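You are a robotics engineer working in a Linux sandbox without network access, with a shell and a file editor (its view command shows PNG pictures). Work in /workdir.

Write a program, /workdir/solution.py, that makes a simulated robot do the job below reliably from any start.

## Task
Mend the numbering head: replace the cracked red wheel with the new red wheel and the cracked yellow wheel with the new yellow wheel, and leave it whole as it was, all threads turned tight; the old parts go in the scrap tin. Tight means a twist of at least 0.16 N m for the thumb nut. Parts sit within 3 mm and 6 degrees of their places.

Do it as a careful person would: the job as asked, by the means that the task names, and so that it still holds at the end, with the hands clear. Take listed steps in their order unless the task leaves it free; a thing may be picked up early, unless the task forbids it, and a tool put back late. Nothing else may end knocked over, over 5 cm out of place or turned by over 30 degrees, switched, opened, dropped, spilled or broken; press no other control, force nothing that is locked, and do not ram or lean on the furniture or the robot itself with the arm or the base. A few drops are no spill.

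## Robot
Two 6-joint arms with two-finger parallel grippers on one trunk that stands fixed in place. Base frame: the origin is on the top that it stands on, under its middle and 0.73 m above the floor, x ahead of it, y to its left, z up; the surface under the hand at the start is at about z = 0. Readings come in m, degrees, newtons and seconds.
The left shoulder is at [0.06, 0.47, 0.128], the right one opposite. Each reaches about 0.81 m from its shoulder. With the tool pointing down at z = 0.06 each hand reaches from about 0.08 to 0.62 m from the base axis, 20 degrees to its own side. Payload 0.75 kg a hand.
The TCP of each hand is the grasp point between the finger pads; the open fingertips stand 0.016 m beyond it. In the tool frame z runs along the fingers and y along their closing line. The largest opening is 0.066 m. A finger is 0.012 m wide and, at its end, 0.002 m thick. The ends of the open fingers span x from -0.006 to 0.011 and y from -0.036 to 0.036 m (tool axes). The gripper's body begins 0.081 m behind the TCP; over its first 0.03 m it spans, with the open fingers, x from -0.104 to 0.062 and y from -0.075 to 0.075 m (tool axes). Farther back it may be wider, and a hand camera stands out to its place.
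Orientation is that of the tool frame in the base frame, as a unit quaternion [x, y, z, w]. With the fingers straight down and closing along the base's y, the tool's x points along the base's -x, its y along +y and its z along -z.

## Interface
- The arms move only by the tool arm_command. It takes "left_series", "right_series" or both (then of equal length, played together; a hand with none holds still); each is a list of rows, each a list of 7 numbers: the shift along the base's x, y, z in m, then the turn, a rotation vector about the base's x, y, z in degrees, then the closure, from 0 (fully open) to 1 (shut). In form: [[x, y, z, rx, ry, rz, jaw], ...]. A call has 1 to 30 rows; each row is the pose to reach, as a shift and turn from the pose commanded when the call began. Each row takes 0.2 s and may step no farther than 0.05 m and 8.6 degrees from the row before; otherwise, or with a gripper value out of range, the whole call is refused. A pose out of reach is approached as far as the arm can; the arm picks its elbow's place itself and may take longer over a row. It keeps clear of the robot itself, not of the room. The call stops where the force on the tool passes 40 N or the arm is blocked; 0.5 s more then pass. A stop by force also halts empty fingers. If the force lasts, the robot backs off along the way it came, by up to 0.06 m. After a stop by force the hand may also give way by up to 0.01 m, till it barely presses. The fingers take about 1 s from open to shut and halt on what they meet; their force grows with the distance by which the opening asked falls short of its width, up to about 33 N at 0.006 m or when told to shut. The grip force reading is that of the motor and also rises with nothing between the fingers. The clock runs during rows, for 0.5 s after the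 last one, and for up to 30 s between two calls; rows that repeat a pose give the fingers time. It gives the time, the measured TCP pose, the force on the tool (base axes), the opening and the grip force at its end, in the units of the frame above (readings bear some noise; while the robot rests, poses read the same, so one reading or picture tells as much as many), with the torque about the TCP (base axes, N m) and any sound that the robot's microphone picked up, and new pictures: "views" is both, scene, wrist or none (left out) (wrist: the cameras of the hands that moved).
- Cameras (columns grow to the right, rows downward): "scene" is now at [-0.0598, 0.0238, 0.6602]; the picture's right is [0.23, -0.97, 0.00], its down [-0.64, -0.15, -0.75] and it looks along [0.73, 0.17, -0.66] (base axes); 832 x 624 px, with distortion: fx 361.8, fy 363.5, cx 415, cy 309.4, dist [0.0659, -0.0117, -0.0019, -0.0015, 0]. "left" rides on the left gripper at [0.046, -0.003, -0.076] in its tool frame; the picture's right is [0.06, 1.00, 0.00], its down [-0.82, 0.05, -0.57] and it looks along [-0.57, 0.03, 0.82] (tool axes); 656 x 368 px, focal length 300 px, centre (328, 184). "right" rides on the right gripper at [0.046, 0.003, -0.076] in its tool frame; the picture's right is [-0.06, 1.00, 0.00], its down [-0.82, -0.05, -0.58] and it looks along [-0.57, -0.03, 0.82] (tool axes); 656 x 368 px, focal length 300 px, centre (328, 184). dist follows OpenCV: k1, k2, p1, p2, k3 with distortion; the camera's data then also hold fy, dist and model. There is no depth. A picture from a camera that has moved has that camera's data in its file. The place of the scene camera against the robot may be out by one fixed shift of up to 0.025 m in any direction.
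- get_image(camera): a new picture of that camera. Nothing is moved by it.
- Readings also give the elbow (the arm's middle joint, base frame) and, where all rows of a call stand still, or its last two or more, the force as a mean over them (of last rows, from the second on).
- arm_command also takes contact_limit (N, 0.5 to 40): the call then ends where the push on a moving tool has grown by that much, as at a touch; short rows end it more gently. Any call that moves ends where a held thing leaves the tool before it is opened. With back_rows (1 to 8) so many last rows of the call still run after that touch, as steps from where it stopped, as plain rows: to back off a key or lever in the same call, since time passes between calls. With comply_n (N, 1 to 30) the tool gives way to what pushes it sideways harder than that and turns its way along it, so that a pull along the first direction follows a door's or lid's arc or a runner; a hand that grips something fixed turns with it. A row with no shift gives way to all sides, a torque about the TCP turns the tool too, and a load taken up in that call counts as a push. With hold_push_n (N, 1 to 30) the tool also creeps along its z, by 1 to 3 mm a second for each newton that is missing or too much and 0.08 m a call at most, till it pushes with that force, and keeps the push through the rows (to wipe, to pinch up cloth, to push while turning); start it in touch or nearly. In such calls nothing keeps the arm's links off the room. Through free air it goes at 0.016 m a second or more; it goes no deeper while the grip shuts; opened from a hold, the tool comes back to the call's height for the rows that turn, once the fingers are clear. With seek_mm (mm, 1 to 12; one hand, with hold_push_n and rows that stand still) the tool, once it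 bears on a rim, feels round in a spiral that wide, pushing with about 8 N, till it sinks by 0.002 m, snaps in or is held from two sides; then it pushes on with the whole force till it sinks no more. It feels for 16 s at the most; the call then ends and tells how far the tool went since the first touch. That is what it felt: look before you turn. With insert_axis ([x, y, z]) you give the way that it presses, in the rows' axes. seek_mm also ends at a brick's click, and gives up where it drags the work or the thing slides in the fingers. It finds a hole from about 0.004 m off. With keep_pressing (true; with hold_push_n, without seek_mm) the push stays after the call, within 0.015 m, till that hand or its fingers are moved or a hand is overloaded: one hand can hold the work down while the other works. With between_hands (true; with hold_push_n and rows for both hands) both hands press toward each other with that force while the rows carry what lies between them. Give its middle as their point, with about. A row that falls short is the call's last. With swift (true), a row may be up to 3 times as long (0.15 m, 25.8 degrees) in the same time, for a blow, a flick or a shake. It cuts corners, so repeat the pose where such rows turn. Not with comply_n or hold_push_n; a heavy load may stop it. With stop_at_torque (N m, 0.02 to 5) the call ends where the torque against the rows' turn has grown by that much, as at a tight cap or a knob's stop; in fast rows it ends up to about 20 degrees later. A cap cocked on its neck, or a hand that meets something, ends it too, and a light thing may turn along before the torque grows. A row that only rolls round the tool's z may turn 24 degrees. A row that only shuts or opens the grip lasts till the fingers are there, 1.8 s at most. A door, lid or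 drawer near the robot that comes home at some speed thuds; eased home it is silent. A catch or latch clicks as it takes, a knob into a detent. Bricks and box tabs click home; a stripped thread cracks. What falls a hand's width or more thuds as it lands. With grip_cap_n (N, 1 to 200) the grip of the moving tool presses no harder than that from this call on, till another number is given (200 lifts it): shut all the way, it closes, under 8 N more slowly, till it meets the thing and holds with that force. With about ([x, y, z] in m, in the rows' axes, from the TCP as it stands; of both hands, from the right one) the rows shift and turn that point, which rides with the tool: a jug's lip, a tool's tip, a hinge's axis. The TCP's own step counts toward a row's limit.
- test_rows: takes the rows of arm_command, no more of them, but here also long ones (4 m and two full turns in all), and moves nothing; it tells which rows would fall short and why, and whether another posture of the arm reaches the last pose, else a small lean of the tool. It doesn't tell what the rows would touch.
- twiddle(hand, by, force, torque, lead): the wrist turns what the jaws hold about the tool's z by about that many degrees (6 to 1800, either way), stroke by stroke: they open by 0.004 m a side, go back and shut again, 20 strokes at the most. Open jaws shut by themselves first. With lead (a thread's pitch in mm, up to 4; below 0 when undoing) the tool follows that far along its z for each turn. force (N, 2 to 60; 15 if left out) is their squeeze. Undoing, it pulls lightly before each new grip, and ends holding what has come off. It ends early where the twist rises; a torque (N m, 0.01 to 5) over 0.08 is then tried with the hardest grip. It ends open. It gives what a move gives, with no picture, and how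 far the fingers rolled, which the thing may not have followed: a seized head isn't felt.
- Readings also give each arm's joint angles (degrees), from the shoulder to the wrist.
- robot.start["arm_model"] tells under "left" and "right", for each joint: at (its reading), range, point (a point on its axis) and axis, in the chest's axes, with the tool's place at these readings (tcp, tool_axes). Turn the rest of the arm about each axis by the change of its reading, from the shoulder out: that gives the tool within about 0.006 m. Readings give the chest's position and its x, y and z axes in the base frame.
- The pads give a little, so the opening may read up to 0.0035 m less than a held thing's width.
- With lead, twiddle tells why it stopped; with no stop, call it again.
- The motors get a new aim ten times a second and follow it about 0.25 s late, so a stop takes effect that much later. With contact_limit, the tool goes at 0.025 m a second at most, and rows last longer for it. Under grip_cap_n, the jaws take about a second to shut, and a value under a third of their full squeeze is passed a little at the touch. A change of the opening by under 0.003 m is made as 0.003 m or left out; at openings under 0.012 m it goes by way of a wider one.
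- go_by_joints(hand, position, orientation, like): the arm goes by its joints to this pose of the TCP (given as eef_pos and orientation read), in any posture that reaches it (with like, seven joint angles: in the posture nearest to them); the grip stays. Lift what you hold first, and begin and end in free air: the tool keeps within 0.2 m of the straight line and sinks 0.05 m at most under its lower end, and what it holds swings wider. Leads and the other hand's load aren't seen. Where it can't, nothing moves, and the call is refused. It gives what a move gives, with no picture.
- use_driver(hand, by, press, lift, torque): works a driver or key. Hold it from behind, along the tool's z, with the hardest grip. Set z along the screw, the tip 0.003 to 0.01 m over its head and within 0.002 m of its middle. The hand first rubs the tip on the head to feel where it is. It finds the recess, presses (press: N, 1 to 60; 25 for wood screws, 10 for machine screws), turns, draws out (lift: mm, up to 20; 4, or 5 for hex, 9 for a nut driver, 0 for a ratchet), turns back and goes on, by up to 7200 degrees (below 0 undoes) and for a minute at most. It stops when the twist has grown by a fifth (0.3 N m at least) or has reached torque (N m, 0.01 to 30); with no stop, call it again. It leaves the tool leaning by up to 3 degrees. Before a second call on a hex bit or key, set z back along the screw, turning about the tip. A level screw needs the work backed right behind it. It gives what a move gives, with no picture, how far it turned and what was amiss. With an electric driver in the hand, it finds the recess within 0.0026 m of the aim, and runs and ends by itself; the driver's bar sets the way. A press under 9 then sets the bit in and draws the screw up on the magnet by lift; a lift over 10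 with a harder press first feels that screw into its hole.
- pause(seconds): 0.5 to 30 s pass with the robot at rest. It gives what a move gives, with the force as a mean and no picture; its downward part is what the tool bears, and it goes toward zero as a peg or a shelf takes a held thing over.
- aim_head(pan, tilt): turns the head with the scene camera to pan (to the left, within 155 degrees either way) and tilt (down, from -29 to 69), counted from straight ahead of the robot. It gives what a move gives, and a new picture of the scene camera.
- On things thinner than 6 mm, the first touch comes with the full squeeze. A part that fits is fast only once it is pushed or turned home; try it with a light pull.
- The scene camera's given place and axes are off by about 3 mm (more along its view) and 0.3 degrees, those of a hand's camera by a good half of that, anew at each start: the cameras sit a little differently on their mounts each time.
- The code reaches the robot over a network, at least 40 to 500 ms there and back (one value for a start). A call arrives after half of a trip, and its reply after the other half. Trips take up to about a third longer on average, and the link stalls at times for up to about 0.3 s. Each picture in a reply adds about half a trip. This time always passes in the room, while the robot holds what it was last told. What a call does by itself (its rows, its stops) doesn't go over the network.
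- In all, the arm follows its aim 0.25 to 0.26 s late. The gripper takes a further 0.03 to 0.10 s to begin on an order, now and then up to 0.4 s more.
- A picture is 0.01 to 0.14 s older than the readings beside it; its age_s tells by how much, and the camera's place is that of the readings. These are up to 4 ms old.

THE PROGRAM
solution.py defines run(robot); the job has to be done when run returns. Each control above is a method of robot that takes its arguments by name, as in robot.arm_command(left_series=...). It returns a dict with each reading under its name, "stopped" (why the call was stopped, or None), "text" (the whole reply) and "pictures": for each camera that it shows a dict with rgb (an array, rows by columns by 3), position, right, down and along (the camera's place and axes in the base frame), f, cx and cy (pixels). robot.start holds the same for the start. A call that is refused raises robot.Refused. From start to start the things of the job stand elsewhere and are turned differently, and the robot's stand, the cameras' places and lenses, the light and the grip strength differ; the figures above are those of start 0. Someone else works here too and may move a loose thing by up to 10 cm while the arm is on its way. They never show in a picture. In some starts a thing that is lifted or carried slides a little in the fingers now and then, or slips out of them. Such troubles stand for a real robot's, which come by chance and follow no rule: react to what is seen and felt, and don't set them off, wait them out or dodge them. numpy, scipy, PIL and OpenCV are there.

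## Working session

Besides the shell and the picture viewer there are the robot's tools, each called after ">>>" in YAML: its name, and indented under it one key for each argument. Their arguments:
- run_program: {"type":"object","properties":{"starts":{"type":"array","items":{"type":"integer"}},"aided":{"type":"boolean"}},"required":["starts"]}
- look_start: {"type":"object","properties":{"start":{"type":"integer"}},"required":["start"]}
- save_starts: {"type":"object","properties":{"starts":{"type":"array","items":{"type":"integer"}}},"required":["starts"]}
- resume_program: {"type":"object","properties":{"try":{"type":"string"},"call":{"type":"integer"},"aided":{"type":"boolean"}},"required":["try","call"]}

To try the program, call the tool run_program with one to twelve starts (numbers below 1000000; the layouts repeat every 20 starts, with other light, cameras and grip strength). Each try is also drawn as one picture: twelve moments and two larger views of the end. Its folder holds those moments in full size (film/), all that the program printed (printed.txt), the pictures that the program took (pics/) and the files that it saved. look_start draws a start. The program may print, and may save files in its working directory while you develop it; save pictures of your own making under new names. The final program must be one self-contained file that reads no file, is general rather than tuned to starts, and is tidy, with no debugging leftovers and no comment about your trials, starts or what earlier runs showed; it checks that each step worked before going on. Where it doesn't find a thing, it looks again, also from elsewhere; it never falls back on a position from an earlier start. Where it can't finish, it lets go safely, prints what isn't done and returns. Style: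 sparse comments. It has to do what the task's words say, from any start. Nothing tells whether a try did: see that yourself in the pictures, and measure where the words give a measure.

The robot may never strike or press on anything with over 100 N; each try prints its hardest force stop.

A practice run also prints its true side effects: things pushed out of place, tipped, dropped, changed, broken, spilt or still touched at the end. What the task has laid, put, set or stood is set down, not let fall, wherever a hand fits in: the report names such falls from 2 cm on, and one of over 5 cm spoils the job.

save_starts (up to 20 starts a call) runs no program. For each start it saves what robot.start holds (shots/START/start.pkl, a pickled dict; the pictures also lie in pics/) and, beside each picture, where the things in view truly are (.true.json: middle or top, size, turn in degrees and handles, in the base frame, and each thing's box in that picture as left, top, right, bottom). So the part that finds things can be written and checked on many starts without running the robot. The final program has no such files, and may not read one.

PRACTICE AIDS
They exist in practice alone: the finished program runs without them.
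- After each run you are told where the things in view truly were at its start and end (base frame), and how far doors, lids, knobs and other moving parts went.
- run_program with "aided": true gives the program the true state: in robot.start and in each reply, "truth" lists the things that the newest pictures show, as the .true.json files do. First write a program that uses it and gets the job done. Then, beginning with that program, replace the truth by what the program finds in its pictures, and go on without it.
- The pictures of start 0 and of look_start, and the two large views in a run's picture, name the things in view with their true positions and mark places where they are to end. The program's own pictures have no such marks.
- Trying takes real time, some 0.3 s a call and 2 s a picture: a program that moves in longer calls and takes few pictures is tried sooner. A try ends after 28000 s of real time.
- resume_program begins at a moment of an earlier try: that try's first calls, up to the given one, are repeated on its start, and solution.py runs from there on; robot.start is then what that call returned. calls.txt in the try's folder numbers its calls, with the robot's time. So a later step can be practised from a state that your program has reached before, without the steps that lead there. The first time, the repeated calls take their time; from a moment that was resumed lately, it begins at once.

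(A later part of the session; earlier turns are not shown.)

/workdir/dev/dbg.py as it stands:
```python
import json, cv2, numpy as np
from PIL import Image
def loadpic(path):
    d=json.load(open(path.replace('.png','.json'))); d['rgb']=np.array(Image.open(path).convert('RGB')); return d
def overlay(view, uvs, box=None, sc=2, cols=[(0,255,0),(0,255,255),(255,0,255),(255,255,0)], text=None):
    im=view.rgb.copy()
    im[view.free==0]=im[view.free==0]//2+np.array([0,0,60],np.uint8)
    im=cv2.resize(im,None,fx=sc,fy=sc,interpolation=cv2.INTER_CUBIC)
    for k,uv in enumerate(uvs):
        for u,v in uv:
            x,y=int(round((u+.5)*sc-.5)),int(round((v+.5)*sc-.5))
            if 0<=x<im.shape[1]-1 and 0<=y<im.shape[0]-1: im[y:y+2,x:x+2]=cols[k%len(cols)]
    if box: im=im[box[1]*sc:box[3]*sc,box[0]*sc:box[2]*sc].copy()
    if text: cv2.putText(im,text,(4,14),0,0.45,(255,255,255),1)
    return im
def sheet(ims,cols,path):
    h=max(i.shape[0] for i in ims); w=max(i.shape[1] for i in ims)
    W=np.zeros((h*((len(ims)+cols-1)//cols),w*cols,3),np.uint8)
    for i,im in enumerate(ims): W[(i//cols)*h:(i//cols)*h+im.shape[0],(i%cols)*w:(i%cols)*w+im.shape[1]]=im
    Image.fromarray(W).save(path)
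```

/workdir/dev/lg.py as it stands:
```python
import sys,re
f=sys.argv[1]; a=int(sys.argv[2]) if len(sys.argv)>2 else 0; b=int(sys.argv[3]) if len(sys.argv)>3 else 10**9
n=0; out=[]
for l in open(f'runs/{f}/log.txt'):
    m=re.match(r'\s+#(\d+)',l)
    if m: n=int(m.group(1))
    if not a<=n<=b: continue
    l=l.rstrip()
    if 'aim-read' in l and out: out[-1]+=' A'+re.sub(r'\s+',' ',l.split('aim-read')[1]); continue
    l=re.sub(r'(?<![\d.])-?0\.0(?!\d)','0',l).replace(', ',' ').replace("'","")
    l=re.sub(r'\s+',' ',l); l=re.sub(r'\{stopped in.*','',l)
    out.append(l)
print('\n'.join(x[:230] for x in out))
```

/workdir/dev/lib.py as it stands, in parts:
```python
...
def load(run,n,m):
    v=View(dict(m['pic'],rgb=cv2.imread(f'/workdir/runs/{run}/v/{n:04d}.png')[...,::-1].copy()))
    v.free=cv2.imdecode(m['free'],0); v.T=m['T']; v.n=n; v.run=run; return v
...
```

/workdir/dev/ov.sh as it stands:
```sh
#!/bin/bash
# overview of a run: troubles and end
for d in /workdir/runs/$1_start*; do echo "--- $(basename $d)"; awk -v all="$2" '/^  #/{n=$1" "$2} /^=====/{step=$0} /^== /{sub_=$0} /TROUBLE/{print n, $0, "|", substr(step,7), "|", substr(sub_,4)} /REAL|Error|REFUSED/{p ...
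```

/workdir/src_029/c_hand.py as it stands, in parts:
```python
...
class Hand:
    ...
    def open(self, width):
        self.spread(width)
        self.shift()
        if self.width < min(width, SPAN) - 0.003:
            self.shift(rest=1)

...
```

>>> run_program:
  starts: [22,27,30,33,35,39]
  aided: true

```text
start 22: the program ran to its end; ended at 1163 s after 833 calls; force stops 0; side effects: none; picture: runs/029_start22/film.png
truly, at the start (base frame, m): white wheel middle [0.325, 0.067, 0.04], turned -85.0 degrees; red wheel middle [0.299, 0.217, 0.012], turned -121.0 degrees; blue wheel middle [0.325, 0.067, 0.065], turned -85.0 degrees; yellow wheel middle [0.304, 0.402, 0.011], turned -169.0 degrees; end plate middle [0.326, 0.06, 0.089], turned -85.0 degrees; thumb nut middle [0.325, 0.067, 0.102], turned -85.0 degrees; cracked red wheel middle [0.325, 0.067, 0.053], turned -85.0 degrees; cracked yellow wheel middle [0.325, 0.067, 0.078], turned -85.0 degrees; scrap tin top [0.397, -0.126, 0.01], turned -85.0 degrees; numbering press knob middle [0.356, -0.628, 0.069], turned to -0.0 degrees (shut 0.0, open 18.0); postage printer print key middle [0.603, -0.395, 0.124], slid to -0.0 (shut 0.0, open 0.003); numbering press middle [0.36, -0.627, 0.037], turned -85.0 degrees; postage printer middle [0.615, -0.394, 0.057], turned -85.0 degrees; postcard bundle middle [0.647, -0.607, 0.027], turned -78.0 degrees; service block middle [0.325, 0.067, 0.055], turned -85.0 degrees; postcard bundle middle [0.659, -0.616, 0.049], turned -104.0 degrees
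truly, at the end (base frame, m): white wheel middle [0.328, 0.065, 0.04], turned -88.0 degrees; red wheel middle [0.328, 0.065, 0.053], turned -91.0 degrees; blue wheel middle [0.328, 0.065, 0.065], turned -89.0 degrees; yellow wheel middle [0.328, 0.065, 0.078], turned -89.0 degrees; end plate middle [0.328, 0.058, 0.089], turned -88.0 degrees; thumb nut middle [0.328, 0.065, 0.102], turned -43.0 degrees; cracked red wheel middle [0.4, -0.102, 0.016], turned -139.0 degrees; cracked yellow wheel middle [0.402, -0.153, 0.016], turned -103.0 degrees; scrap tin top [0.398, -0.127, 0.01], turned -85.0 degrees; library seal press lever middle [0.249, 0.529, 0.127], turned to -0.0 degrees (shut 0.0, open 26.0); library seal press seal die middle [0.276, 0.53, 0.053], slid to -0.0 (shut 0.0, open 0.016); library seal press middle [0.276, 0.53, 0.044], turned -88.0 degrees; numbering press knob middle [0.356, -0.628, 0.069], turned to -0.0 degrees (shut 0.0, open 18.0); coin counting bank zero key middle [0.466, 0.592, 0.074], slid to -0.0 (shut 0.0, open 0.003); hole punch lever middle [0.222, 0.706, 0.069], turned to -0.0 degrees (shut 0.0, open 20.0); numbering press middle [0.36, -0.627, 0.037], turned -85.0 degrees
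truly, parts that move: numbering press knob turns from 0 (shut) to 18 (open) degrees: -0 at the start, -0 to -0 on the way, -0 at the end; postage printer print key slides from 0 (shut) to 3 (open) mm: -0 at the start, -0 to -0 on the way, -0 at the end; library seal press lever turns from 0 (shut) to 26 (open) degrees: -0 at the start, -0 to -0 on the way, -0 at the end; library seal press seal die slides from 0 (shut) to 16 (open) mm: -0 at the start, -0 to -0 on the way, -0 at the end; coin counting bank zero key slides from 0 (shut) to 3 (open) mm: -0 at the start, -0 to -0 on the way, -0 at the end; hole punch lever turns from 0 (shut) to 20 (open) degrees: -0 at the start, -0 to -0 on the way, -0 at the end; sleeve heat sealer bar turns from 0 (shut) to 24 (open) degrees: -0 at the start, -0 to -0 on the way, -0 at the end

start 27: the program ran to its end; ended at 1210 s after 744 calls; force stops 0; side effects: none; picture: runs/029_start27/film.png
truly, at the start (base frame, m): white wheel middle [0.353, 0.197, 0.041], turned -91.0 degrees; red wheel middle [0.398, 0.333, 0.014], turned -65.0 degrees; blue wheel middle [0.353, 0.197, 0.067], turned -91.0 degrees; yellow wheel middle [0.328, 0.508, 0.014], turned -42.0 degrees; end plate middle [0.353, 0.19, 0.091], turned -91.0 degrees; thumb nut middle [0.353, 0.197, 0.104], turned -91.0 degrees; cracked red wheel middle [0.353, 0.197, 0.054], turned -91.0 degrees; cracked yellow wheel middle [0.353, 0.197, 0.08], turned -91.0 degrees; scrap tin top [0.4, 0.0, 0.011], turned -91.0 degrees; numbering press knob middle [0.308, -0.497, 0.071], turned to -0.0 degrees (shut 0.0, open 18.0); numbering press middle [0.311, -0.497, 0.039], turned -91.0 degrees; postage printer print key middle [0.578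, -0.293, 0.126], slid to -0.0 (shut 0.0, open 0.003); postcard bundle middle [0.609, -0.519, 0.051], turned -110.0 degrees; postcard bundle middle [0.599, -0.508, 0.029], turned -84.0 degrees; postcard bundle middle [0.604, -0.514, 0.007], turned -101.0 degrees; postage printer middle [0.591, -0.293, 0.059], turned -91.0 degrees
truly, at the end (base frame, m): white wheel middle [0.341, 0.194, 0.041], turned -104.0 degrees; red wheel middle [0.341, 0.194, 0.054], turned -104.0 degrees; blue wheel middle [0.34, 0.194, 0.067], turned -104.0 degrees; yellow wheel middle [0.34, 0.195, 0.08], turned -104.0 degrees; end plate middle [0.339, 0.187, 0.091], turned -103.0 degrees; thumb nut middle [0.34, 0.194, 0.104], turned 131.0 degrees; cracked red wheel middle [0.403, 0.02, 0.018], turned -109.0 degrees; cracked yellow wheel middle [0.403, -0.026, 0.018], turned -74.0 degrees; scrap tin top [0.4, 0.0, 0.011], turned -91.0 degrees; numbering press knob middle [0.308, -0.497, 0.071], turned to -0.0 degrees (shut 0.0, open 18.0); library seal press lever middle [0.312, 0.653, 0.129], turned to -0.0 degrees (shut 0.0, open 26.0); numbering press middle [0.311, -0.497, 0.039], turned -91.0 degrees; library seal press seal die middle [0.339, 0.652, 0.055], slid to -0.0 (shut 0.0, open 0.016); library seal press middle [0.339, 0.652, 0.046], turned -91.0 degrees; postage printer print key middle [0.578, -0.293, 0.126], slid to -0.0 (shut 0.0, open 0.003); service block middle [0.34, 0.194, 0.057], turned -104.0 degrees
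truly, parts that move: numbering press knob turns from 0 (shut) to 18 (open) degrees: -0 at the start, -0 to -0 on the way, -0 at the end; postage printer print key slides from 0 (shut) to 3 (open) mm: -0 at the start, -0 to -0 on the way, -0 at the end; library seal press lever turns from 0 (shut) to 26 (open) degrees: -0 at the start, -0 to -0 on the way, -0 at the end; library seal press seal die slides from 0 (shut) to 16 (open) mm: -0 at the start, -0 to -0 on the way, -0 at the end; sleeve heat sealer bar turns from 0 (shut) to 24 (open) degrees: -0 at the start, -0 to -0 on the way, -0 at the end; coin counting bank zero key slides from 0 (shut) to 3 (open) mm: -0 at the start, -0 to -0 on the way, -0 at the end; desk right top drawer slides from 0 (shut) to 360 (open) mm: 0 at the start, 0 to 0 on the way, 0 at the end

start 30: the program ran to its end; ended at 924 s after 772 calls; force stops 0; side effects: none; picture: runs/029_start30/film.png
truly, at the start (base frame, m): white wheel middle [0.307, 0.072, 0.041], turned -87.0 degrees; red wheel middle [0.327, 0.188, 0.012], turned -106.0 degrees; blue wheel middle [0.307, 0.072, 0.067], turned -87.0 degrees; yellow wheel middle [0.345, 0.4, 0.012], turned -107.0 degrees; end plate middle [0.307, 0.064, 0.091], turned -87.0 degrees; thumb nut middle [0.307, 0.072, 0.104], turned -87.0 degrees; cracked red wheel middle [0.307, 0.072, 0.054], turned -87.0 degrees; cracked yellow wheel middle [0.307, 0.072, 0.08], turned -87.0 degrees; scrap tin top [0.371, -0.134, 0.01], turned -87.0 degrees; library seal press lever middle [0.235, 0.526, 0.127], turned to -0.0 degrees (shut 0.0, open 26.0); coin counting bank zero key middle [0.47, 0.59, 0.074], slid to -0.0 (shut 0.0, open 0.003); postage printer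 print key middle [0.565, -0.401, 0.124], slid to -0.0 (shut 0.0, open 0.003); library seal press seal die middle [0.262, 0.527, 0.053], slid to -0.0 (shut 0.0, open 0.016); numbering press knob middle [0.309, -0.624, 0.069], turned to -0.0 degrees (shut 0.0, open 18.0); library seal press middle [0.262, 0.527, 0.044], turned -88.0 degrees; coin counting bank lid middle [0.544, 0.629, 0.099], turned to -0.0 degrees (shut 0.0, open 100.0)
truly, at the end (base frame, m): white wheel middle [0.307, 0.072, 0.041], turned -87.0 degrees; red wheel middle [0.308, 0.072, 0.054], turned -87.0 degrees; blue wheel middle [0.307, 0.072, 0.067], turned -87.0 degrees; yellow wheel middle [0.307, 0.072, 0.08], turned -87.0 degrees; end plate middle [0.308, 0.065, 0.091], turned -85.0 degrees; thumb nut middle [0.307, 0.072, 0.104], turned -129.0 degrees; cracked red wheel middle [0.368, -0.103, 0.017], turned -179.0 degrees; cracked yellow wheel middle [0.373, -0.156, 0.017], turned -176.0 degrees; scrap tin top [0.371, -0.134, 0.01], turned -87.0 degrees; library seal press lever middle [0.235, 0.526, 0.127], turned to -0.0 degrees (shut 0.0, open 26.0); library seal press seal die middle [0.262, 0.527, 0.053], slid to -0.0 (shut 0.0, open 0.016); numbering press knob middle [0.309, -0.624, 0.069], turned to -0.0 degrees (shut 0.0, open 18.0); library seal press middle [0.262, 0.527, 0.044], turned -88.0 degrees; coin counting bank zero key middle [0.47, 0.59, 0.074], slid to -0.0 (shut 0.0, open 0.003); numbering press middle [0.313, -0.623, 0.037], turned -87.0 degrees; hole punch lever middle [0.231, 0.714, 0.069], turned to -0.0 degrees (shut 0.0, open 20.0)
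truly, parts that move: library seal press lever turns from 0 (shut) to 26 (open) degrees: -0 at the start, -0 to -0 on the way, -0 at the end; coin counting bank zero key slides from 0 (shut) to 3 (open) mm: -0 at the start, -0 to -0 on the way, -0 at the end; postage printer print key slides from 0 (shut) to 3 (open) mm: -0 at the start, -0 to -0 on the way, -0 at the end; library seal press seal die slides from 0 (shut) to 16 (open) mm: -0 at the start, -0 to -0 on the way, -0 at the end; numbering press knob turns from 0 (shut) to 18 (open) degrees: -0 at the start, -0 to -0 on the way, -0 at the end; coin counting bank lid turns from 0 (shut) to 100 (open) degrees: -0 at the start, -0 to -0 on the way, -0 at the end; hole punch lever turns from 0 (shut) to 20 (open) degrees: -0 at the start, -0 to -0 on the way, -0 at the end; sleeve heat sealer bar turns from 0 (shut) to 24 (open) degrees: -0 at the start, -0 to -0 on the way, -0 at the end

start 33: the program ran to its end; ended at 937 s after 727 calls; force stops 0; side effects: none; picture: runs/029_start33/film.png
truly, at the start (base frame, m): white wheel middle [0.317, 0.157, 0.042], turned -88.0 degrees; red wheel middle [0.393, 0.311, 0.014], turned -150.0 degrees; blue wheel middle [0.317, 0.157, 0.069], turned -88.0 degrees; yellow wheel middle [0.357, 0.49, 0.011], turned 141.0 degrees; end plate middle [0.317, 0.15, 0.093], turned -88.0 degrees; thumb nut middle [0.317, 0.157, 0.106], turned -88.0 degrees; cracked red wheel middle [0.317, 0.157, 0.055], turned -88.0 degrees; cracked yellow wheel middle [0.317, 0.157, 0.082], turned -88.0 degrees; scrap tin top [0.376, -0.035, 0.011], turned -88.0 degrees; scrap tin middle [0.376, -0.035, 0.018], turned -88.0 degrees; service block middle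 [0.317, 0.157, 0.058], turned -88.0 degrees; grey baize board middle [0.317, 0.157, 0.002], turned -88.0 degrees; leaflet middle [0.563, 0.024, 0.121], turned -88.0 degrees; library seal press lever middle [0.249, 0.61, 0.129], turned to -0.0 degrees (shut 0.0, open 26.0); sleeve heat sealer bar middle [0.568, 0.392, 0.093], turned to -0.0 degrees (shut 0.0, open 24.0); library seal press seal die middle [0.276, 0.611, 0.055], slid to -0.0 (shut 0.0, open 0.016)
truly, at the end (base frame, m): white wheel middle [0.315, 0.157, 0.042], turned -87.0 degrees; red wheel middle [0.315, 0.157, 0.055], turned -88.0 degrees; blue wheel middle [0.316, 0.157, 0.069], turned -89.0 degrees; yellow wheel middle [0.316, 0.157, 0.082], turned -88.0 degrees; end plate middle [0.315, 0.15, 0.093], turned -89.0 degrees; thumb nut middle [0.316, 0.157, 0.106], turned -152.0 degrees; cracked red wheel middle [0.382, -0.01, 0.018], turned -68.0 degrees; cracked yellow wheel middle [0.385, -0.061, 0.018], turned -68.0 degrees; scrap tin top [0.376, -0.036, 0.011], turned -88.0 degrees; library seal press lever middle [0.249, 0.61, 0.129], turned to -0.0 degrees (shut 0.0, open 26.0); numbering press knob middle [0.314, -0.538, 0.071], turned to -0.0 degrees (shut 0.0, open 18.0); library seal press seal die middle [0.276, 0.611, 0.055], slid to -0.0 (shut 0.0, open 0.016); numbering press middle [0.317, -0.538, 0.039], turned -88.0 degrees; library seal press middle [0.276, 0.611, 0.046], turned -88.0 degrees; sleeve heat sealer bar middle [0.568, 0.392, 0.093], turned to -0.0 degrees (shut 0.0, open 24.0); coin counting bank zero key middle [0.484, 0.674, 0.076], slid to -0.0 (shut 0.0, open 0.003)
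truly, parts that move: library seal press lever turns from 0 (shut) to 26 (open) degrees: -0 at the start, -0 to -0 on the way, -0 at the end; sleeve heat sealer bar turns from 0 (shut) to 24 (open) degrees: -0 at the start, -0 to -0 on the way, -0 at the end; library seal press seal die slides from 0 (shut) to 16 (open) mm: -0 at the start, -0 to -0 on the way, -0 at the end; coin counting bank zero key slides from 0 (shut) to 3 (open) mm: -0 at the start, -0 to -0 on the way, -0 at the end; postage printer print key slides from 0 (shut) to 3 (open) mm: -0 at the start, -0 to -0 on the way, -0 at the end; numbering press knob turns from 0 (shut) to 18 (open) degrees: -0 at the start, -0 to -0 on the way, -0 at the end

start 35: the program ran to its end; ended at 771 s after 522 calls; force stops 0; side effects: none; picture: runs/029_start35/film.png
truly, at the start (base frame, m): white wheel middle [0.317, 0.171, 0.036], turned -89.0 degrees; red wheel middle [0.374, 0.277, 0.008], turned 26.0 degrees; blue wheel middle [0.317, 0.171, 0.063], turned -89.0 degrees; yellow wheel middle [0.437, 0.426, 0.008], turned -167.0 degrees; end plate middle [0.317, 0.163, 0.087], turned -89.0 degrees; thumb nut middle [0.317, 0.171, 0.1], turned -89.0 degrees; cracked red wheel middle [0.317, 0.171, 0.049], turned -89.0 degrees; cracked yellow wheel middle [0.317, 0.171, 0.076], turned -89.0 degrees; scrap tin top [0.371, -0.028, 0.006], turned -89.0 degrees; scrap tin middle [0.371, -0.028, 0.013], turned -89.0 degrees; service block middle [0.317, 0.171, 0.052], turned -89.0 degrees; grey baize board middle [0.317, 0.171, -0.004], turned -89.0 degrees; leaflet middle [0.577, 0.035, 0.113], turned -95.0 degrees; library seal press lever middle [0.26, 0.625, 0.123], turned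 to -0.0 degrees (shut 0.0, open 26.0); sleeve heat sealer bar middle [0.573, 0.399, 0.086], turned to -0.0 degrees (shut 0.0, open 24.0); library seal press seal die middle [0.287, 0.625, 0.049], slid to -0.0 (shut 0.0, open 0.016)
truly, at the end (base frame, m): white wheel middle [0.318, 0.174, 0.037], turned -85.0 degrees; red wheel middle [0.319, 0.174, 0.05], turned -85.0 degrees; blue wheel middle [0.319, 0.174, 0.063], turned -86.0 degrees; yellow wheel middle [0.435, 0.424, 0.008], turned -139.0 degrees; end plate middle [0.41, 0.325, 0.006], turned -70.0 degrees; thumb nut middle [0.248, -0.083, 0.009], turned 91.0 degrees; cracked red wheel middle [0.372, 0.0, 0.012], turned -107.0 degrees; cracked yellow wheel middle [0.377, -0.051, 0.012], turned -179.0 degrees; scrap tin top [0.371, -0.027, 0.006], turned -89.0 degrees; numbering press knob middle [0.296, -0.525, 0.065], turned to -0.0 degrees (shut 0.0, open 18.0); library seal press lever middle [0.26, 0.625, 0.123], turned to -0.0 degrees (shut 0.0, open 26.0); numbering press middle [0.3, -0.525, 0.033], turned -89.0 degrees; library seal press seal die middle [0.287, 0.625, 0.049], slid to -0.0 (shut 0.0, open 0.016); library seal press middle [0.287, 0.625, 0.04], turned -89.0 degrees; postage printer print key middle [0.56, -0.311, 0.12], slid to -0.0 (shut 0.0, open 0.003); sleeve heat sealer bar middle [0.573, 0.399, 0.086], turned to -0.0 degrees (shut 0.0, open 24.0)
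truly, parts that move: library seal press lever turns from 0 (shut) to 26 (open) degrees: -0 at the start, -0 to -0 on the way, -0 at the end; sleeve heat sealer bar turns from 0 (shut) to 24 (open) degrees: -0 at the start, -0 to -0 on the way, -0 at the end; library seal press seal die slides from 0 (shut) to 16 (open) mm: -0 at the start, -0 to -0 on the way, -0 at the end; coin counting bank zero key slides from 0 (shut) to 3 (open) mm: -0 at the start, -0 to -0 on the way, -0 at the end; numbering press knob turns from 0 (shut) to 18 (open) degrees: -0 at the start, -0 to -0 on the way, -0 at the end; postage printer print key slides from 0 (shut) to 3 (open) mm: -0 at the start, -0 to -0 on the way, -0 at the end
Stopped, as something is in the way of the left hand. Not done: put on the yellow wheel, put on the end plate, tighten the thumb nut.

start 39: the program ran to its end; ended at 824 s after 674 calls; force stops 0; side effects: none; picture: runs/029_start39/film.png
truly, at the start (base frame, m): white wheel middle [0.354, 0.112, 0.04], turned -92.0 degrees; red wheel middle [0.477, 0.204, 0.011], turned 4.0 degrees; blue wheel middle [0.354, 0.112, 0.066], turned -92.0 degrees; yellow wheel middle [0.402, 0.431, 0.011], turned -72.0 degrees; end plate middle [0.354, 0.105, 0.09], turned -92.0 degrees; thumb nut middle [0.354, 0.112, 0.103], turned -92.0 degrees; cracked red wheel middle [0.354, 0.112, 0.053], turned -92.0 degrees; cracked yellow wheel middle [0.354, 0.112, 0.079], turned -92.0 degrees; scrap tin top [0.403, -0.091, 0.009], turned -92.0 degrees; scrap tin middle [0.403, -0.091, 0.015], turned -92.0 degrees; service block middle [0.354, 0.112, 0.055], turned -92.0 degrees; grey baize board middle [0.354, 0.112, -0.001], turned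 -92.0 degrees; leaflet middle [0.612, -0.04, 0.127], turned -92.0 degrees; sleeve heat sealer bar middle [0.62, 0.33, 0.09], turned to -0.0 degrees (shut 0.0, open 24.0); sleeve heat sealer middle [0.609, 0.33, 0.031], turned -92.0 degrees; library seal press lever middle [0.316, 0.568, 0.126], turned to -0.0 degrees (shut 0.0, open 26.0)
truly, at the end (base frame, m): white wheel middle [0.354, 0.112, 0.04], turned -92.0 degrees; red wheel middle [0.354, 0.112, 0.053], turned -92.0 degrees; blue wheel middle [0.354, 0.112, 0.066], turned -92.0 degrees; yellow wheel middle [0.354, 0.112, 0.079], turned -92.0 degrees; end plate middle [0.354, 0.104, 0.09], turned -93.0 degrees; thumb nut middle [0.354, 0.112, 0.103], turned -94.0 degrees; cracked red wheel middle [0.406, -0.071, 0.015], turned 142.0 degrees; cracked yellow wheel middle [0.407, -0.127, 0.015], turned -1.0 degrees; scrap tin top [0.404, -0.091, 0.009], turned -92.0 degrees; library seal press lever middle [0.316, 0.568, 0.126], turned to -0.0 degrees (shut 0.0, open 26.0); numbering press knob middle [0.305, -0.582, 0.068], turned to -0.0 degrees (shut 0.0, open 18.0); library seal press seal die middle [0.343, 0.568, 0.052], slid to -0.0 (shut 0.0, open 0.016); library seal press middle [0.343, 0.568, 0.043], turned -92.0 degrees; numbering press middle [0.309, -0.582, 0.036], turned -92.0 degrees; postage printer print key middle [0.577, -0.379, 0.124], slid to -0.0 (shut 0.0, open 0.003); hole punch lever middle [0.326, 0.758, 0.068], turned to -0.0 degrees (shut 0.0, open 20.0)
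truly, parts that move: sleeve heat sealer bar turns from 0 (shut) to 24 (open) degrees: -0 at the start, -0 to -0 on the way, -0 at the end; library seal press lever turns from 0 (shut) to 26 (open) degrees: -0 at the start, -0 to -0 on the way, -0 at the end; library seal press seal die slides from 0 (shut) to 16 (open) mm: -0 at the start, -0 to -0 on the way, -0 at the end; numbering press knob turns from 0 (shut) to 18 (open) degrees: -0 at the start, -0 to -0 on the way, -0 at the end; postage printer print key slides from 0 (shut) to 3 (open) mm: -0 at the start, -0 to -0 on the way, -0 at the end; hole punch lever turns from 0 (shut) to 20 (open) degrees: -0 at the start, -0 to -0 on the way, -0 at the end; coin counting bank zero key slides from 0 (shut) to 3 (open) mm: -0 at the start, -0 to -0 on the way, -0 at the end
```

```bash
cd /workdir && dev/ov.sh 029 | cut -c1-160; grep -c "turn over" runs/029_*/log.txt; dev/ov.sh 029 all | awk '/start35/{f=1} /start39/{f=0} f' | tail -32 | cut -c1-100
```

```text
--- 029_start22
#367 517 TROUBLE the cracked red wheel is not where it was | scrap the cracked red wheel | grasp cracked red wheel right 18
#639 864 TROUBLE the fingers missed the thumb nut | tighten the thumb nut | turn over thumb nut
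#833 1163 REAL 2253.214 CPU 27.376 13:49:31
--- 029_start27
#744 1210 REAL 2700.409 CPU 25.59 13:56:56
--- 029_start30
#772 924 REAL 1948.165 CPU 25.549 13:43:52
--- 029_start33
#727 937 REAL 1860.132 CPU 24.527 13:42:15
--- 029_start35
#193 311 TROUBLE the end plate slipped from the fingers | take off the end plate | put aside end plate
#445 675 TROUBLE the yellow wheel slipped from the fingers | put on the yellow wheel | bring yellow wheel
#463 700 TROUBLE something is in the way of the left hand | put on the yellow wheel | grasp yellow wheel left 18
#474 712 TROUBLE something is in the way of the left hand | put on the yellow wheel | grasp yellow wheel left 18
#485 725 TROUBLE something is in the way of the left hand | put on the yellow wheel | grasp yellow wheel left 18
#496 738 TROUBLE something is in the way of the left hand | put on the yellow wheel | grasp yellow wheel left 18
#507 752 TROUBLE something is in the way of the left hand | put on the yellow wheel | grasp yellow wheel left 18
#518 765 TROUBLE something is in the way of the left hand | put on the yellow wheel | grasp yellow wheel left 18
#522 771 REAL 1260.77 CPU 21.855 13:32:19
--- 029_start39
#56 74 TROUBLE the red wheel slipped from the fingers |  | put aside red wheel
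#77 104 TROUBLE something is in the way of the left hand |  | grasp red wheel left -18
#89 114 TROUBLE something is in the way of the left hand |  | grasp red wheel left -18
#319 389 TROUBLE the blue wheel slipped from the fingers | take off the blue wheel | put aside blue wheel
#674 824 REAL 1664.639 CPU 25.314 13:39:02
runs/029_start22/log.txt:5
runs/029_start27/log.txt:4
runs/029_start30/log.txt:4
runs/029_start33/log.txt:4
runs/029_start35/log.txt:3
runs/029_start39/log.txt:3
#397 608 ===== put on the blue wheel
#400 612 == grasp blue wheel left 18
#408 621 == bring blue wheel
#427 650 ===== put on the yellow wheel
#433 658 == grasp yellow wheel left 18
#443 671 == bring yellow wheel
#445 675 TROUBLE the yellow wheel slipped from the fingers | put on the yellow wheel | bring yellow 
#445 675 ===== put on the yellow wheel
#449 681 ===== put on the yellow wheel
#454 689 == grasp yellow wheel left 18
#463 700 TROUBLE something is in the way of the left hand | put on the yellow wheel | grasp yellow w
#463 700 ===== put on the yellow wheel
#466 704 ===== put on the yellow wheel
#467 705 == grasp yellow wheel left 18
#474 712 TROUBLE something is in the way of the left hand | put on the yellow wheel | grasp yellow w
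#474 712 ===== put on the yellow wheel
#477 716 ===== put on the yellow wheel
#478 718 == grasp yellow wheel left 18
#485 725 TROUBLE something is in the way of the left hand | put on the yellow wheel | grasp yellow w
#485 725 ===== put on the yellow wheel
#488 729 ===== put on the yellow wheel
#489 731 == grasp yellow wheel left 18
#496 738 TROUBLE something is in the way of the left hand | put on the yellow wheel | grasp yellow w
#496 738 ===== put on the yellow wheel
#499 742 ===== put on the yellow wheel
#500 744 == grasp yellow wheel left 18
#507 752 TROUBLE something is in the way of the left hand | put on the yellow wheel | grasp yellow w
#507 752 ===== put on the yellow wheel
#510 756 ===== put on the yellow wheel
#511 757 == grasp yellow wheel left 18
#518 765 TROUBLE something is in the way of the left hand | put on the yellow wheel | grasp yellow w
#522 771 REAL 1260.77 CPU 21.855 13:32:19
```

```bash
cd /workdir && python dev/lg.py 029_start35 433 475 | cut -c1-190; echo; python dev/lg.py 029_start39 70 103 | cut -c1-190 | grep -v "^=" | tail -32
```

```text
 #433 658 L (3r [-5.6 1.1 -91.9 0.4 0.6 -0.2]) > p [358.3 473.9 80.0] z [0.7 2.3] y-30.0 F [0.3 0.4 0.8] T-0.02 w65.4/0 A [-0.44 2.77 -7.24] [ 0.28 0.96 -0.06]
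 see 434 yellow wheel q0.83 [432.6 422.1 3.6 -0.7 -0.1 -170.0]
 digits 0.87 0.308
 grip 18 room 0.045
== grasp yellow wheel left 18
 #435 661 L (4r [0 0 93.3 0 0 0]) > p [355.6 474.1 161.7] z [-1.1 2.4] y-29.9 F [-0.7 -0.2 -1.0] T0.05 w57.4/0 A [2.26 2.57 4.34] [ 0.13 -0.9 -0.22]
 #436 663 L (6r [0 0 0 -0.5 5.5 -121.9]) > p [355.5 473.8 167.1] z [-2.2 1.6] y-151.4 F [-0.7 -0.9 -0.2] T0.05 w57.4/0 A [ 2.36 2.87 -1.06] [ 0.98 -1.93 -0.78]
 #437 664 L (3r [82.7 -45.8 -1.8 0.6 -2.1 -0.6]) > p [437.3 431.1 164.3] z [-0.2 2.2] y-152.5 F [-1.7 0.2 -0.9] T-0.03 w57.4/0 A [ 3.28 -0.24 -0.08] [ 0.97 -2.11 -0.27]
 #438 666 L (4r [0.8 -2.6 -90.6 0 -0.4 0.4]) > p [441.7 427.7 79.5] z [0.8 2.1] y-152.3 F [0.1 -0.4 0.9] T-0.01 w57.4/0 A [-0.34 0.52 -5.83] [ 1.08 -1.5 0.07]
 see 439 yellow wheel q0.82 [436.1 427.9 3.4 0.9 -1.0 -171.4]
 crack 0
 #440 668 L (2r [-4.6 0.1 -36.6 0.1 0.5 -0.9]) > p [437.5 428.2 42.4] z [0.5 2.1] y-152.5 F [0.6 0.3 0.9] T0.03 w57.4/0 A [-0.78 0.09 -5.35] [ 1.1 -1.27 -0.69]
 see 441 yellow wheel q0.80 [436.1 427.1 2.6 0.9 -0.6 -171.6]
 crack 0
 #442 669 L (1r [-1.1 -1.0 -18.3 0 0.3 -0.9]) > p [437.1 426.9 24.5] z [0.2 2.6] y-153.4 F [0.5 0.4 0.9] T0.01 w57.4/0 A [-1.45 0.39 -5.8 ] [ 0.6 -1.37 -0.71]
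 #443 671 L (2r [0 0 0 0 0 0]) > p [437.2 426.9 23.3] z [0.3 2.7] y-153.5 F [0.3 0.2 1.8] T0.02 w38.6/26 {grip_cap_n: 28} A [-1.55 0.39 -4.6 ] [ 0.58 -1.26 -0.6 ]
 taken [0.9 0 -20.7 -0.3 0 -18.0]
== bring yellow wheel
 #444 673 L (5r [0 0 150.0 0 0 0]) > p [434.4 427.7 160.7] z [-1.5 3.0] y-153.5 F [0.2 0.8 -2.0] T0.03 w38.6/25 A [ 1.25 -0.41 7.98] [ 0.18 -3.11 -0.65]
 #445 675 L (4r [0 0 0 -2.3 -4.6 81.1]) > p [438.0 425.4 166.4] z [0.5 2.3] y-90.6 F [2.7 0.4 0.2] T-0.03 w17.8/0 stopped in row 4 (left hand): the held thing left the tool; the commanded po
TROUBLE the yellow wheel slipped from the fingers
===== put on the yellow wheel
 #446 676 L (2r [0 0 0 0 0 0]) > p [437.7 425.7 166.7] z [0.5 2.4] y-90.5 F [-0.6 -0.1 0.3] T0.03 w0/0 A [ 0.3 -0.3 -0.3] [-0.16 0. -0.16]
 #447 678 L (1r [0 0 0 0 0 0]) > p [437.1 425.6 166.7] z [0.3 2.3] y-90.4 F [-0.9 0.2 -0.6] T0.03 w50.9/0 A [ 0.9 -0.2 -0.3] [-0. -0.16 -0.25]
 #448 679 L (3r [0 0 0 -0.5 -2.4 61.8]) > p [436.1 427.4 166.7] z [-0.1 3.4] y-29.1 F [-1.5 0.3 -0.6] T-0.01 w65.9/0 A [ 1.9 -2. -0.3] [-1.18 -0.57 0.27]
 #449 681 L (7r [-114.3 -253.7 -1.4 -1.3 -0.3 0.5]) > p [324.1 176.6 164.1] z [0.6 2.9] y-28.5 F [-0.3 1.1 -0.7] T0.00 w65.9/0 A [-0.37 -4.91 0.88] [-1.92 -0.2 0.22]
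 see 450 head q0.77 [322.7 176.5 1.1 -0.2 -0.6 -89.8]
 head [322.2 175.4 1.1 0 0 -89.8] skew [-2.36 -0.08 -0. ]
 see 450 yellow wheel q0.78 [322.2 175.6 56.6 -0.3 0 -90.2]
 see 450 blue wheel q0.79 [322.2 175.6 56.5 -0.3 0 -90.2]
 on shaft blue wheel 58.447 -0.415 0.243
===== put on the yellow wheel
 #451 685 L (7r [89.2 243.6 2.0 -2.1 -2.7 41.2]) > p [410.4 415.7 167.0] z [1.6 1.8] y13.1 F [-2.1 0.1 -1.0] T0.03 w65.9/0 A [ 2.55 -0.44 -0.06] [-1.48 -1.47 -0.14]
 places yellow wheel [(0.89 [437.7 425.7]) (0.08 [425.6 484.0]) (0.08 [452.3 452.4]) (0.04 [415.8 343.1])]
 see 452 yellow wheel q0.82 [438.8 426.0 -1.3 0.2 -0.6 0]
 #453 687 L (2r [-61.6 10.3 -0.9 0.8 1.8 -13.1]) > p [355.3 424.8 168.2] z [0.5 2.1] y0.3 F [0.8 0.1 0.7] T0.05 w65.9/0 A [-3.99 0.81 -2.21] [-1.5 -0.92 -0.44]
 #454 689 L (3r [-6.5 1.2 -94.5 0.3 0.2 -0.3]) > p [346.1 426.4 79.7] z [1.2 1.8] y-0.3 F [-0.4 0 1.3] T-0.02 w65.9/0 A [-1.32 0.46 -8.18] [-1. -0.05 -0.08]
 see 455 yellow wheel q0.81 [437.2 418.7 2.3 -1.0 0.1 -143.9]
 digits 0.885 0.302
 grip 18 room 0.02
== grasp yellow wheel left 18
 #456 691 L (4r [0 0 94.4 0 0 0]) > p [342.4 427.2 162.9] z [-0.7 2.2] y-0.3 F [1.0 0 -0.2] T0.05 w57.9/0 A [ 2.38 -0.34 2.97] [-1.35 -1.88 -0.1 ]
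 #457 693 L (6r [0 0 0 2.6 1.8 -125.6]) > p [345.5 425.9 167.1] z [0.9 0.3] y-125.8 F [2.1 -0.7 0.1] T0.01 w57.9/0 A [-0.72 0.96 -1.23] [ 0.52 -0.33 -0.19]
 #458 694 L (3r [93.3 0.1 -1.0 2.0 0.6 -0.1]) > p [435.2 425.2 165.0] z [0.4 1.9] y-126.1 F [-2.7 0.2 0.3] T0.06 w57.9/0 A [ 2.86 1.75 -0.17] [ 0.96 -0.17 -0.09]
 #459 696 L (4r [3.0 0.7 -91.9 0.4 0.2 0.1]) > p [441.2 426.4 79.1] z [1.0 2.4] y-126.5 F [0.9 -0.2 -0.2] T-0.04 w57.9/0 A [-0.1 1.22 -6.2 ] [0.82 0.54 0.43]
 see 460 yellow wheel q0.80 [434.7 425.4 3.7 0.9 -0.5 -144.3]
 crack 0
 #461 698 L (2r [-5.4 -0.9 -36.0 -0.1 0.6 0.2]) > p [435.7 427.0 43.2] z [0.1 2.4] y-126.0 F [0.9 0.3 1.4] T0.00 w57.9/0 A [-0.04 -0.25 -6.31] [0.82 0.33 0.12]
 see 462 yellow wheel q0.80 [434.7 424.1 2.4 0.8 0.1 -144.3]
 crack 0
 #463 700 L (1r [-0.8 -2.5 -19.3 0 -0.1 -0.2]) > p [436.8 426.3 36.8] z [1.1 2.4] y-125.8 F [-14.1 1.6 27.5] T-0.09 w55.8/0 A [ -1.94 -2.03 -19.24] [ 0.81 1.27 -0.26]
TROUBLE something is in the way of the left hand
===== put on the yellow wheel
 #464 701 L (1r [0 0 0 0 0 0]) > p [436.8 426.3 36.8] z [1.1 2.4] y-125.7 F [-14.2 2.1 27.7] T-0.07 w55.8/0 A [ -1.94 -2.03 -19.24] [ 0.81 1.28 -0.36]
 #465 703 L (5r [0 0 137.3 0 0 0]) > p [433.4 426.6 148.0] z [-1.6 2.8] y-125.6 F [-0.1 -0.1 -0.9] T0.05 w54.9/0 A [ 1.46 -2.33 6.82] [ 0.37 -1.39 -0.59]
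 #466 704 L (1r [0 0 26.1 0 0 0]) > p [434.5 426.2 174.1] z [-1.6 2.9] y-125.6 F [-0.3 0.2 -1.6] T0.04 w54.9/0 A [ 0.36 -1.93 6.77] [ 0.26 -1.44 -0.59]
===== put on the yellow wheel
 #467 705 L (1r [14.9 18.1 -8.0 -0.6 -1.8 -0.4]) > p [446.6 442.1 173.8] z [1.1 2.2] y-126.5 F [-1.3 -0.9 -0.5] T0.01 w65.9/0 A [ 3.11 0.28 -0.97] [ 0.41 -0.6 0.02]
 places yellow wheel [(0.89 [432.2 426.5]) (0.08 [421.1 398.2]) (0.07 [424.8 456.1]) (0.07 [426.1 478.2])]
 see 468 yellow wheel q0.80 [432.5 427.4 4.2 0.9 0.1 0.5]
 grip 18 room 0.026
== grasp yellow wheel left 18
 #469 707 L (1r [-14.0 -14.7 -7.7 0.1 0.9 1.0]) > p [437.5 428.2 163.0] z [0 2.3] y-125.6 F [2.3 -0.5 0.7] T-0.01 w57.9/0 A [-1.84 -0.56 2.08] [ 0.46 -0.71 0.07]
 #470 709 L (4r [-4.2 -0.7 -84.9 0 -0.2 0]) > p [431.8 428.6 86.5] z [1.1 2.1] y-125.3 F [0.2 0 1.5] T-0.01 w57.9/0 A [-0.34 -1.67 -6.29] [ 0.7 0.24 -0.11]
 see 471 yellow wheel q0.82 [434.0 424.6 3.6 0.2 -0.3 -144.2]
 crack 0
 #472 711 L (2r [1.9 -3.4 -43.1 0.2 0.8 -0.7]) > p [434.1 425.3 43.5] z [0.4 2.2] y-125.7 F [0.4 0 0.9] T0.00 w57.9/0 A [-0.78 -1.79 -6.43] [ 0.86 0.36 -0.43]
 see 473 yellow wheel q0.82 [434.9 424.2 3.0 0.2 -0.2 -144.0]
 crack 0
 #474 712 L (1r [0.7 -1.0 -19.0 0.2 0.2 -0.2]) > p [433.9 423.3 31.2] z [0.6 2.1] y-126.1 F [-11.2 1.4 17.7] T-0.08 w56.3/0 A [ 0.11 -0.76 -13.12] [ 1.07 0.72 -0.29]
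TROUBLE something is in the way of the left hand
===== put on the yellow wheel
 #475 713 L (1r [0 0 0 0 0 0]) > p [434.0 423.2 31.2] z [0.7 2.2] y-126.1 F [-12.0 1.4 18.8] T-0.04 w56.2/0 A [ 0.01 -0.66 -13.12] [ 1.02 0.82 -0.29]

 see 83 red wheel q0.84 [184.1 -3.6 -2.3 0.5 0.7 -1.0]
 grip -18 room 0.061
 #84 110 L (2r [-4.7 -22.9 -74.2 -0.8 -0.4 -2.1]) > p [188.8 0.6 182.8] z [-2.0 -2.3] y-90.6 F [0.1 0.5 0.3] T0.04 w58.0/0 A [-0.99 -0.82 3.44] [-0.74 0.11 -0.65]
 #85 112 L (5r [-3.9 -3.5 -109.8 1.2 0.3 -0.3]) > p [185.9 -2.1 72.8] z [-2.2 -1.2] y-90.8 F [0.5 -1.2 0.7] T0.01 w58.0/0 A [-2.03 -1.65 3.65] [-0.63 0.3 -0.77]
 see 86 red wheel q0.83 [187.9 -2.7 -4.5 0.4 0.5 -71.3]
 crack 0
 #87 113 L (2r [1.7 -0.5 -37.8 0.4 0.2 1.2]) > p [185.2 -2.8 33.5] z [-2.3 -0.6] y-90.2 F [-0.1 0.1 1.0] T-0.03 w58.0/0 A [ 0.38 -1.42 5.18] [-0.94 0.36 -0.17]
 see 88 red wheel q0.81 [188.6 -2.9 -4.6 0.2 0.2 -71.0]
 crack 0
 #89 114 L (1r [2.9 -0.1 -16.7 -0.2 0.1 1.0]) > p [185.0 -4.2 21.3] z [-2.5 -1.1] y-89.5 F [-0.7 2.8 11.5] T0.06 w57.8/0 A [ 3.49 -0.09 0.65] [-0.66 0.27 0.13]
TROUBLE something is in the way of the left hand
 #90 115 L (1r [0 0 0 0 0 0]) > p [185.0 -4.2 21.3] z [-2.5 -1.1] y-89.5 F [-0.9 2.3 10.7] T0.05 w57.8/0 A [ 3.49 -0.09 0.65] [-0.66 0.27 0.13]
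 #91 117 L (6r [0 0 157.8 0 0 0]) > p [184.7 -1.7 158.3] z [-3.3 1.0] y-89.8 F [0.4 -0.4 -1.7] T-0.01 w58.0/0 A [ 3.79 -2.59 21.44] [-2.76 -0.55 0.44]
 #92 117 L (1r [0 0 20.8 0 0 0]) > p [185.3 -2.0 183.1] z [-3.2 0.6] y-89.8 F [-0.4 -0.5 -0.9] T-0.03 w58.0/0 A [ 3.19 -2.29 17.43] [-2.35 -0.47 0.43]
 #93 119 L (6r [0 0 0 -5.7 -3.5 -117.0]) > p [184.9 -5.3 184.8] z [-3.4 -0.3] y154.2 F [0.6 -2.2 1.2] T0.07 w38.7/0 A [ 3.59 1.01 15.73] [-1.49 -0.6 -0.76]
 #94 121 L (6r [166.1 117.1 -13.7 -0.6 -0.9 -1.1]) > p [351.6 112.1 173.8] z [-3.1 -1.1] y152.9 F [2.0 -2.3 0.7] T0.03 w38.7/0 A [ 2.95 0.66 13.02] [-1.18 -1.24 -0.63]
 see 95 head q0.80 [350.0 111.2 6.3 0.3 0.3 -93.1]
 head [350.8 111.9 6.3 0 0 -93.1] skew [2.87 0.2 0.01]
 see 95 thumb nut q0.83 [351.1 111.5 98.2 0.2 -0.2 -80.9]
 on shaft thumb nut 97.271 0.181 0.488
 #96 122 L (2r [-0.7 -0.2 -34.3 -0.7 -0.9 -0.1]) > p [351.8 112.3 138.9] z [-2.5 -1.9] y152.6 F [1.7 -2.1 0.5] T0.03 w38.7/0 A [ 2.07 0.28 13.61] [-1.13 -1.45 -0.34]
 see 97 head q0.78 [350.9 112.0 6.2 0.2 0 -92.9]
 head [351.3 112.0 6.2 0 0 -92.9] skew [2.97 0.12 0.01]
 see 97 thumb nut q0.81 [351.5 111.7 97.2 0 -0.1 -95.8]
 on shaft thumb nut 96.329 0.095 0.356
 #98 123 L (1r [-0.5 -0.3 -18.2 -0.1 -0.2 0.3]) > p [351.0 113.6 122.4] z [-2.2 -2.2] y152.7 F [2.1 -2.5 0.5] T0.01 w38.7/0 A [ 2.41 -1.28 11.88] [-0.89 -1.37 -0.15]
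 #99 124 L (1r [0.2 -1.4 -2.6 0.2 0 0.2]) > p [351.5 113.2 122.0] z [-2.0 -2.2] y152.7 F [-0.2 0.2 -0.2] T0.03 w38.7/0 A [ 2.12 -2.26 9.73] [-0.65 -1.1 0.02]
 #100 125 L (1r [-0.2 -1.0 -4.2 0.2 0.2 0.2]) > p [352.7 112.2 122.0] z [-1.7 -2.7] y152.9 F [0.5 0.5 0.2] T-0.02 w38.7/0 A [ 0.71 -2.29 5.55] [-0. -0.62 -0.03]
 #101 126 L (1r [-1.2 -0.2 -4.2 0.6 0.4 0]) > p [351.1 112.7 117.6] z [-2.2 -1.9] y153.2 F [-0.9 0.6 0.8] T0.00 w38.7/0 A [ 1.08 -2.97 5.78] [-0.15 -0.71 -0.25]
 #102 127 L (2r [0 0 0 0 0 0]) > p [350.0 112.4 117.1] z [-2.3 -1.7] y153.2 F [-0.6 1.3 0.7] T0.03 w24.6/33 {grip_cap_n: 40} A [ 2.18 -2.67 6.28] [-0.4 -0.77 -0.24]
 taken [-1.4 0 -19.9 0.2 0 114.3]
 #103 129 L (8r [0 0 0 0 0 0]) > p [350.0 112.4 117.1] z [-2.3 -1.9] y153.3 F [-1.8 2.6 9.0] T0.01 w24.6/33 {hold_push_n: 7} A [ 2.18 -2.67 6.28] [-0.17 -0.83 -0.36]
```

```bash
cd /workdir && ls runs/029_start35/film; ls runs/029_start35/v | head -8; python dev/vs.py 1 2 - 029_start35 452 455 460 468; python -c "
import json
for c in ('scene','left','right'):
  for t in json.load(open('shots/15/pics/000_%s.true.json'%c))['things']:
    if c=='scene': print({k:v for k,v in t.items() if k in('name','centre','size','yaw','top')})
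"
```

```text
00_0s.png
01_30s.png
02_66s.png
03_91s.png
04_132s.png
05_185s.png
06_261s.png
07_360s.png
08_497s.png
09_583s.png
10_685s.png
11_771s.png
0004.pkl
0004.png
0009.pkl
0009.png
0012.pkl
0012.png
0014.pkl
0014.png
{'name': 'white wheel', 'centre': [0.317, 0.171, 0.036], 'size': [0.039, 0.041, 0.013], 'yaw': -89.0}
{'name': 'red wheel', 'centre': [0.373, 0.278, 0.008], 'size': [0.039, 0.041, 0.013], 'yaw': 26.0}
{'name': 'blue wheel', 'centre': [0.317, 0.171, 0.063], 'size': [0.039, 0.041, 0.013], 'yaw': -89.0}
{'name': 'yellow wheel', 'centre': [0.437, 0.427, 0.008], 'size': [0.039, 0.041, 0.013], 'yaw': -167.0}
{'name': 'end plate', 'centre': [0.317, 0.163, 0.087], 'size': [0.06, 0.043, 0.009], 'yaw': -89.0}
{'name': 'thumb nut', 'centre': [0.317, 0.171, 0.1], 'size': [0.026, 0.025, 0.014], 'yaw': -89.0}
{'name': 'cracked red wheel', 'centre': [0.317, 0.171, 0.049], 'size': [0.039, 0.041, 0.013], 'yaw': -89.0}
{'name': 'cracked yellow wheel', 'centre': [0.317, 0.171, 0.076], 'size': [0.039, 0.041, 0.013], 'yaw': -89.0}
{'name': 'scrap tin', 'top': [0.371, -0.028, 0.006], 'size': [0.12, 0.08], 'yaw': -89.0}
{'name': 'numbering press knob', 'centre': [0.297, -0.525, 0.065]}
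{'name': 'numbering press', 'centre': [0.3, -0.525, 0.033], 'size': [0.152, 0.165, 0.086], 'yaw': -89.0}
{'name': 'postage printer print key', 'centre': [0.56, -0.311, 0.12]}
{'name': 'postcard bundle', 'centre': [0.599, -0.535, 0.045], 'size': [0.14, 0.09, 0.022], 'yaw': -108.0}
{'name': 'postcard bundle', 'centre': [0.588, -0.525, 0.023], 'size': [0.14, 0.09, 0.022], 'yaw': -82.0}
{'name': 'postcard bundle', 'centre': [0.593, -0.53, 0.001], 'size': [0.14, 0.09, 0.022], 'yaw': -99.0}
{'name': 'postage printer', 'centre': [0.572, -0.311, 0.053], 'size': [0.132, 0.175, 0.125], 'yaw': -89.0}
```

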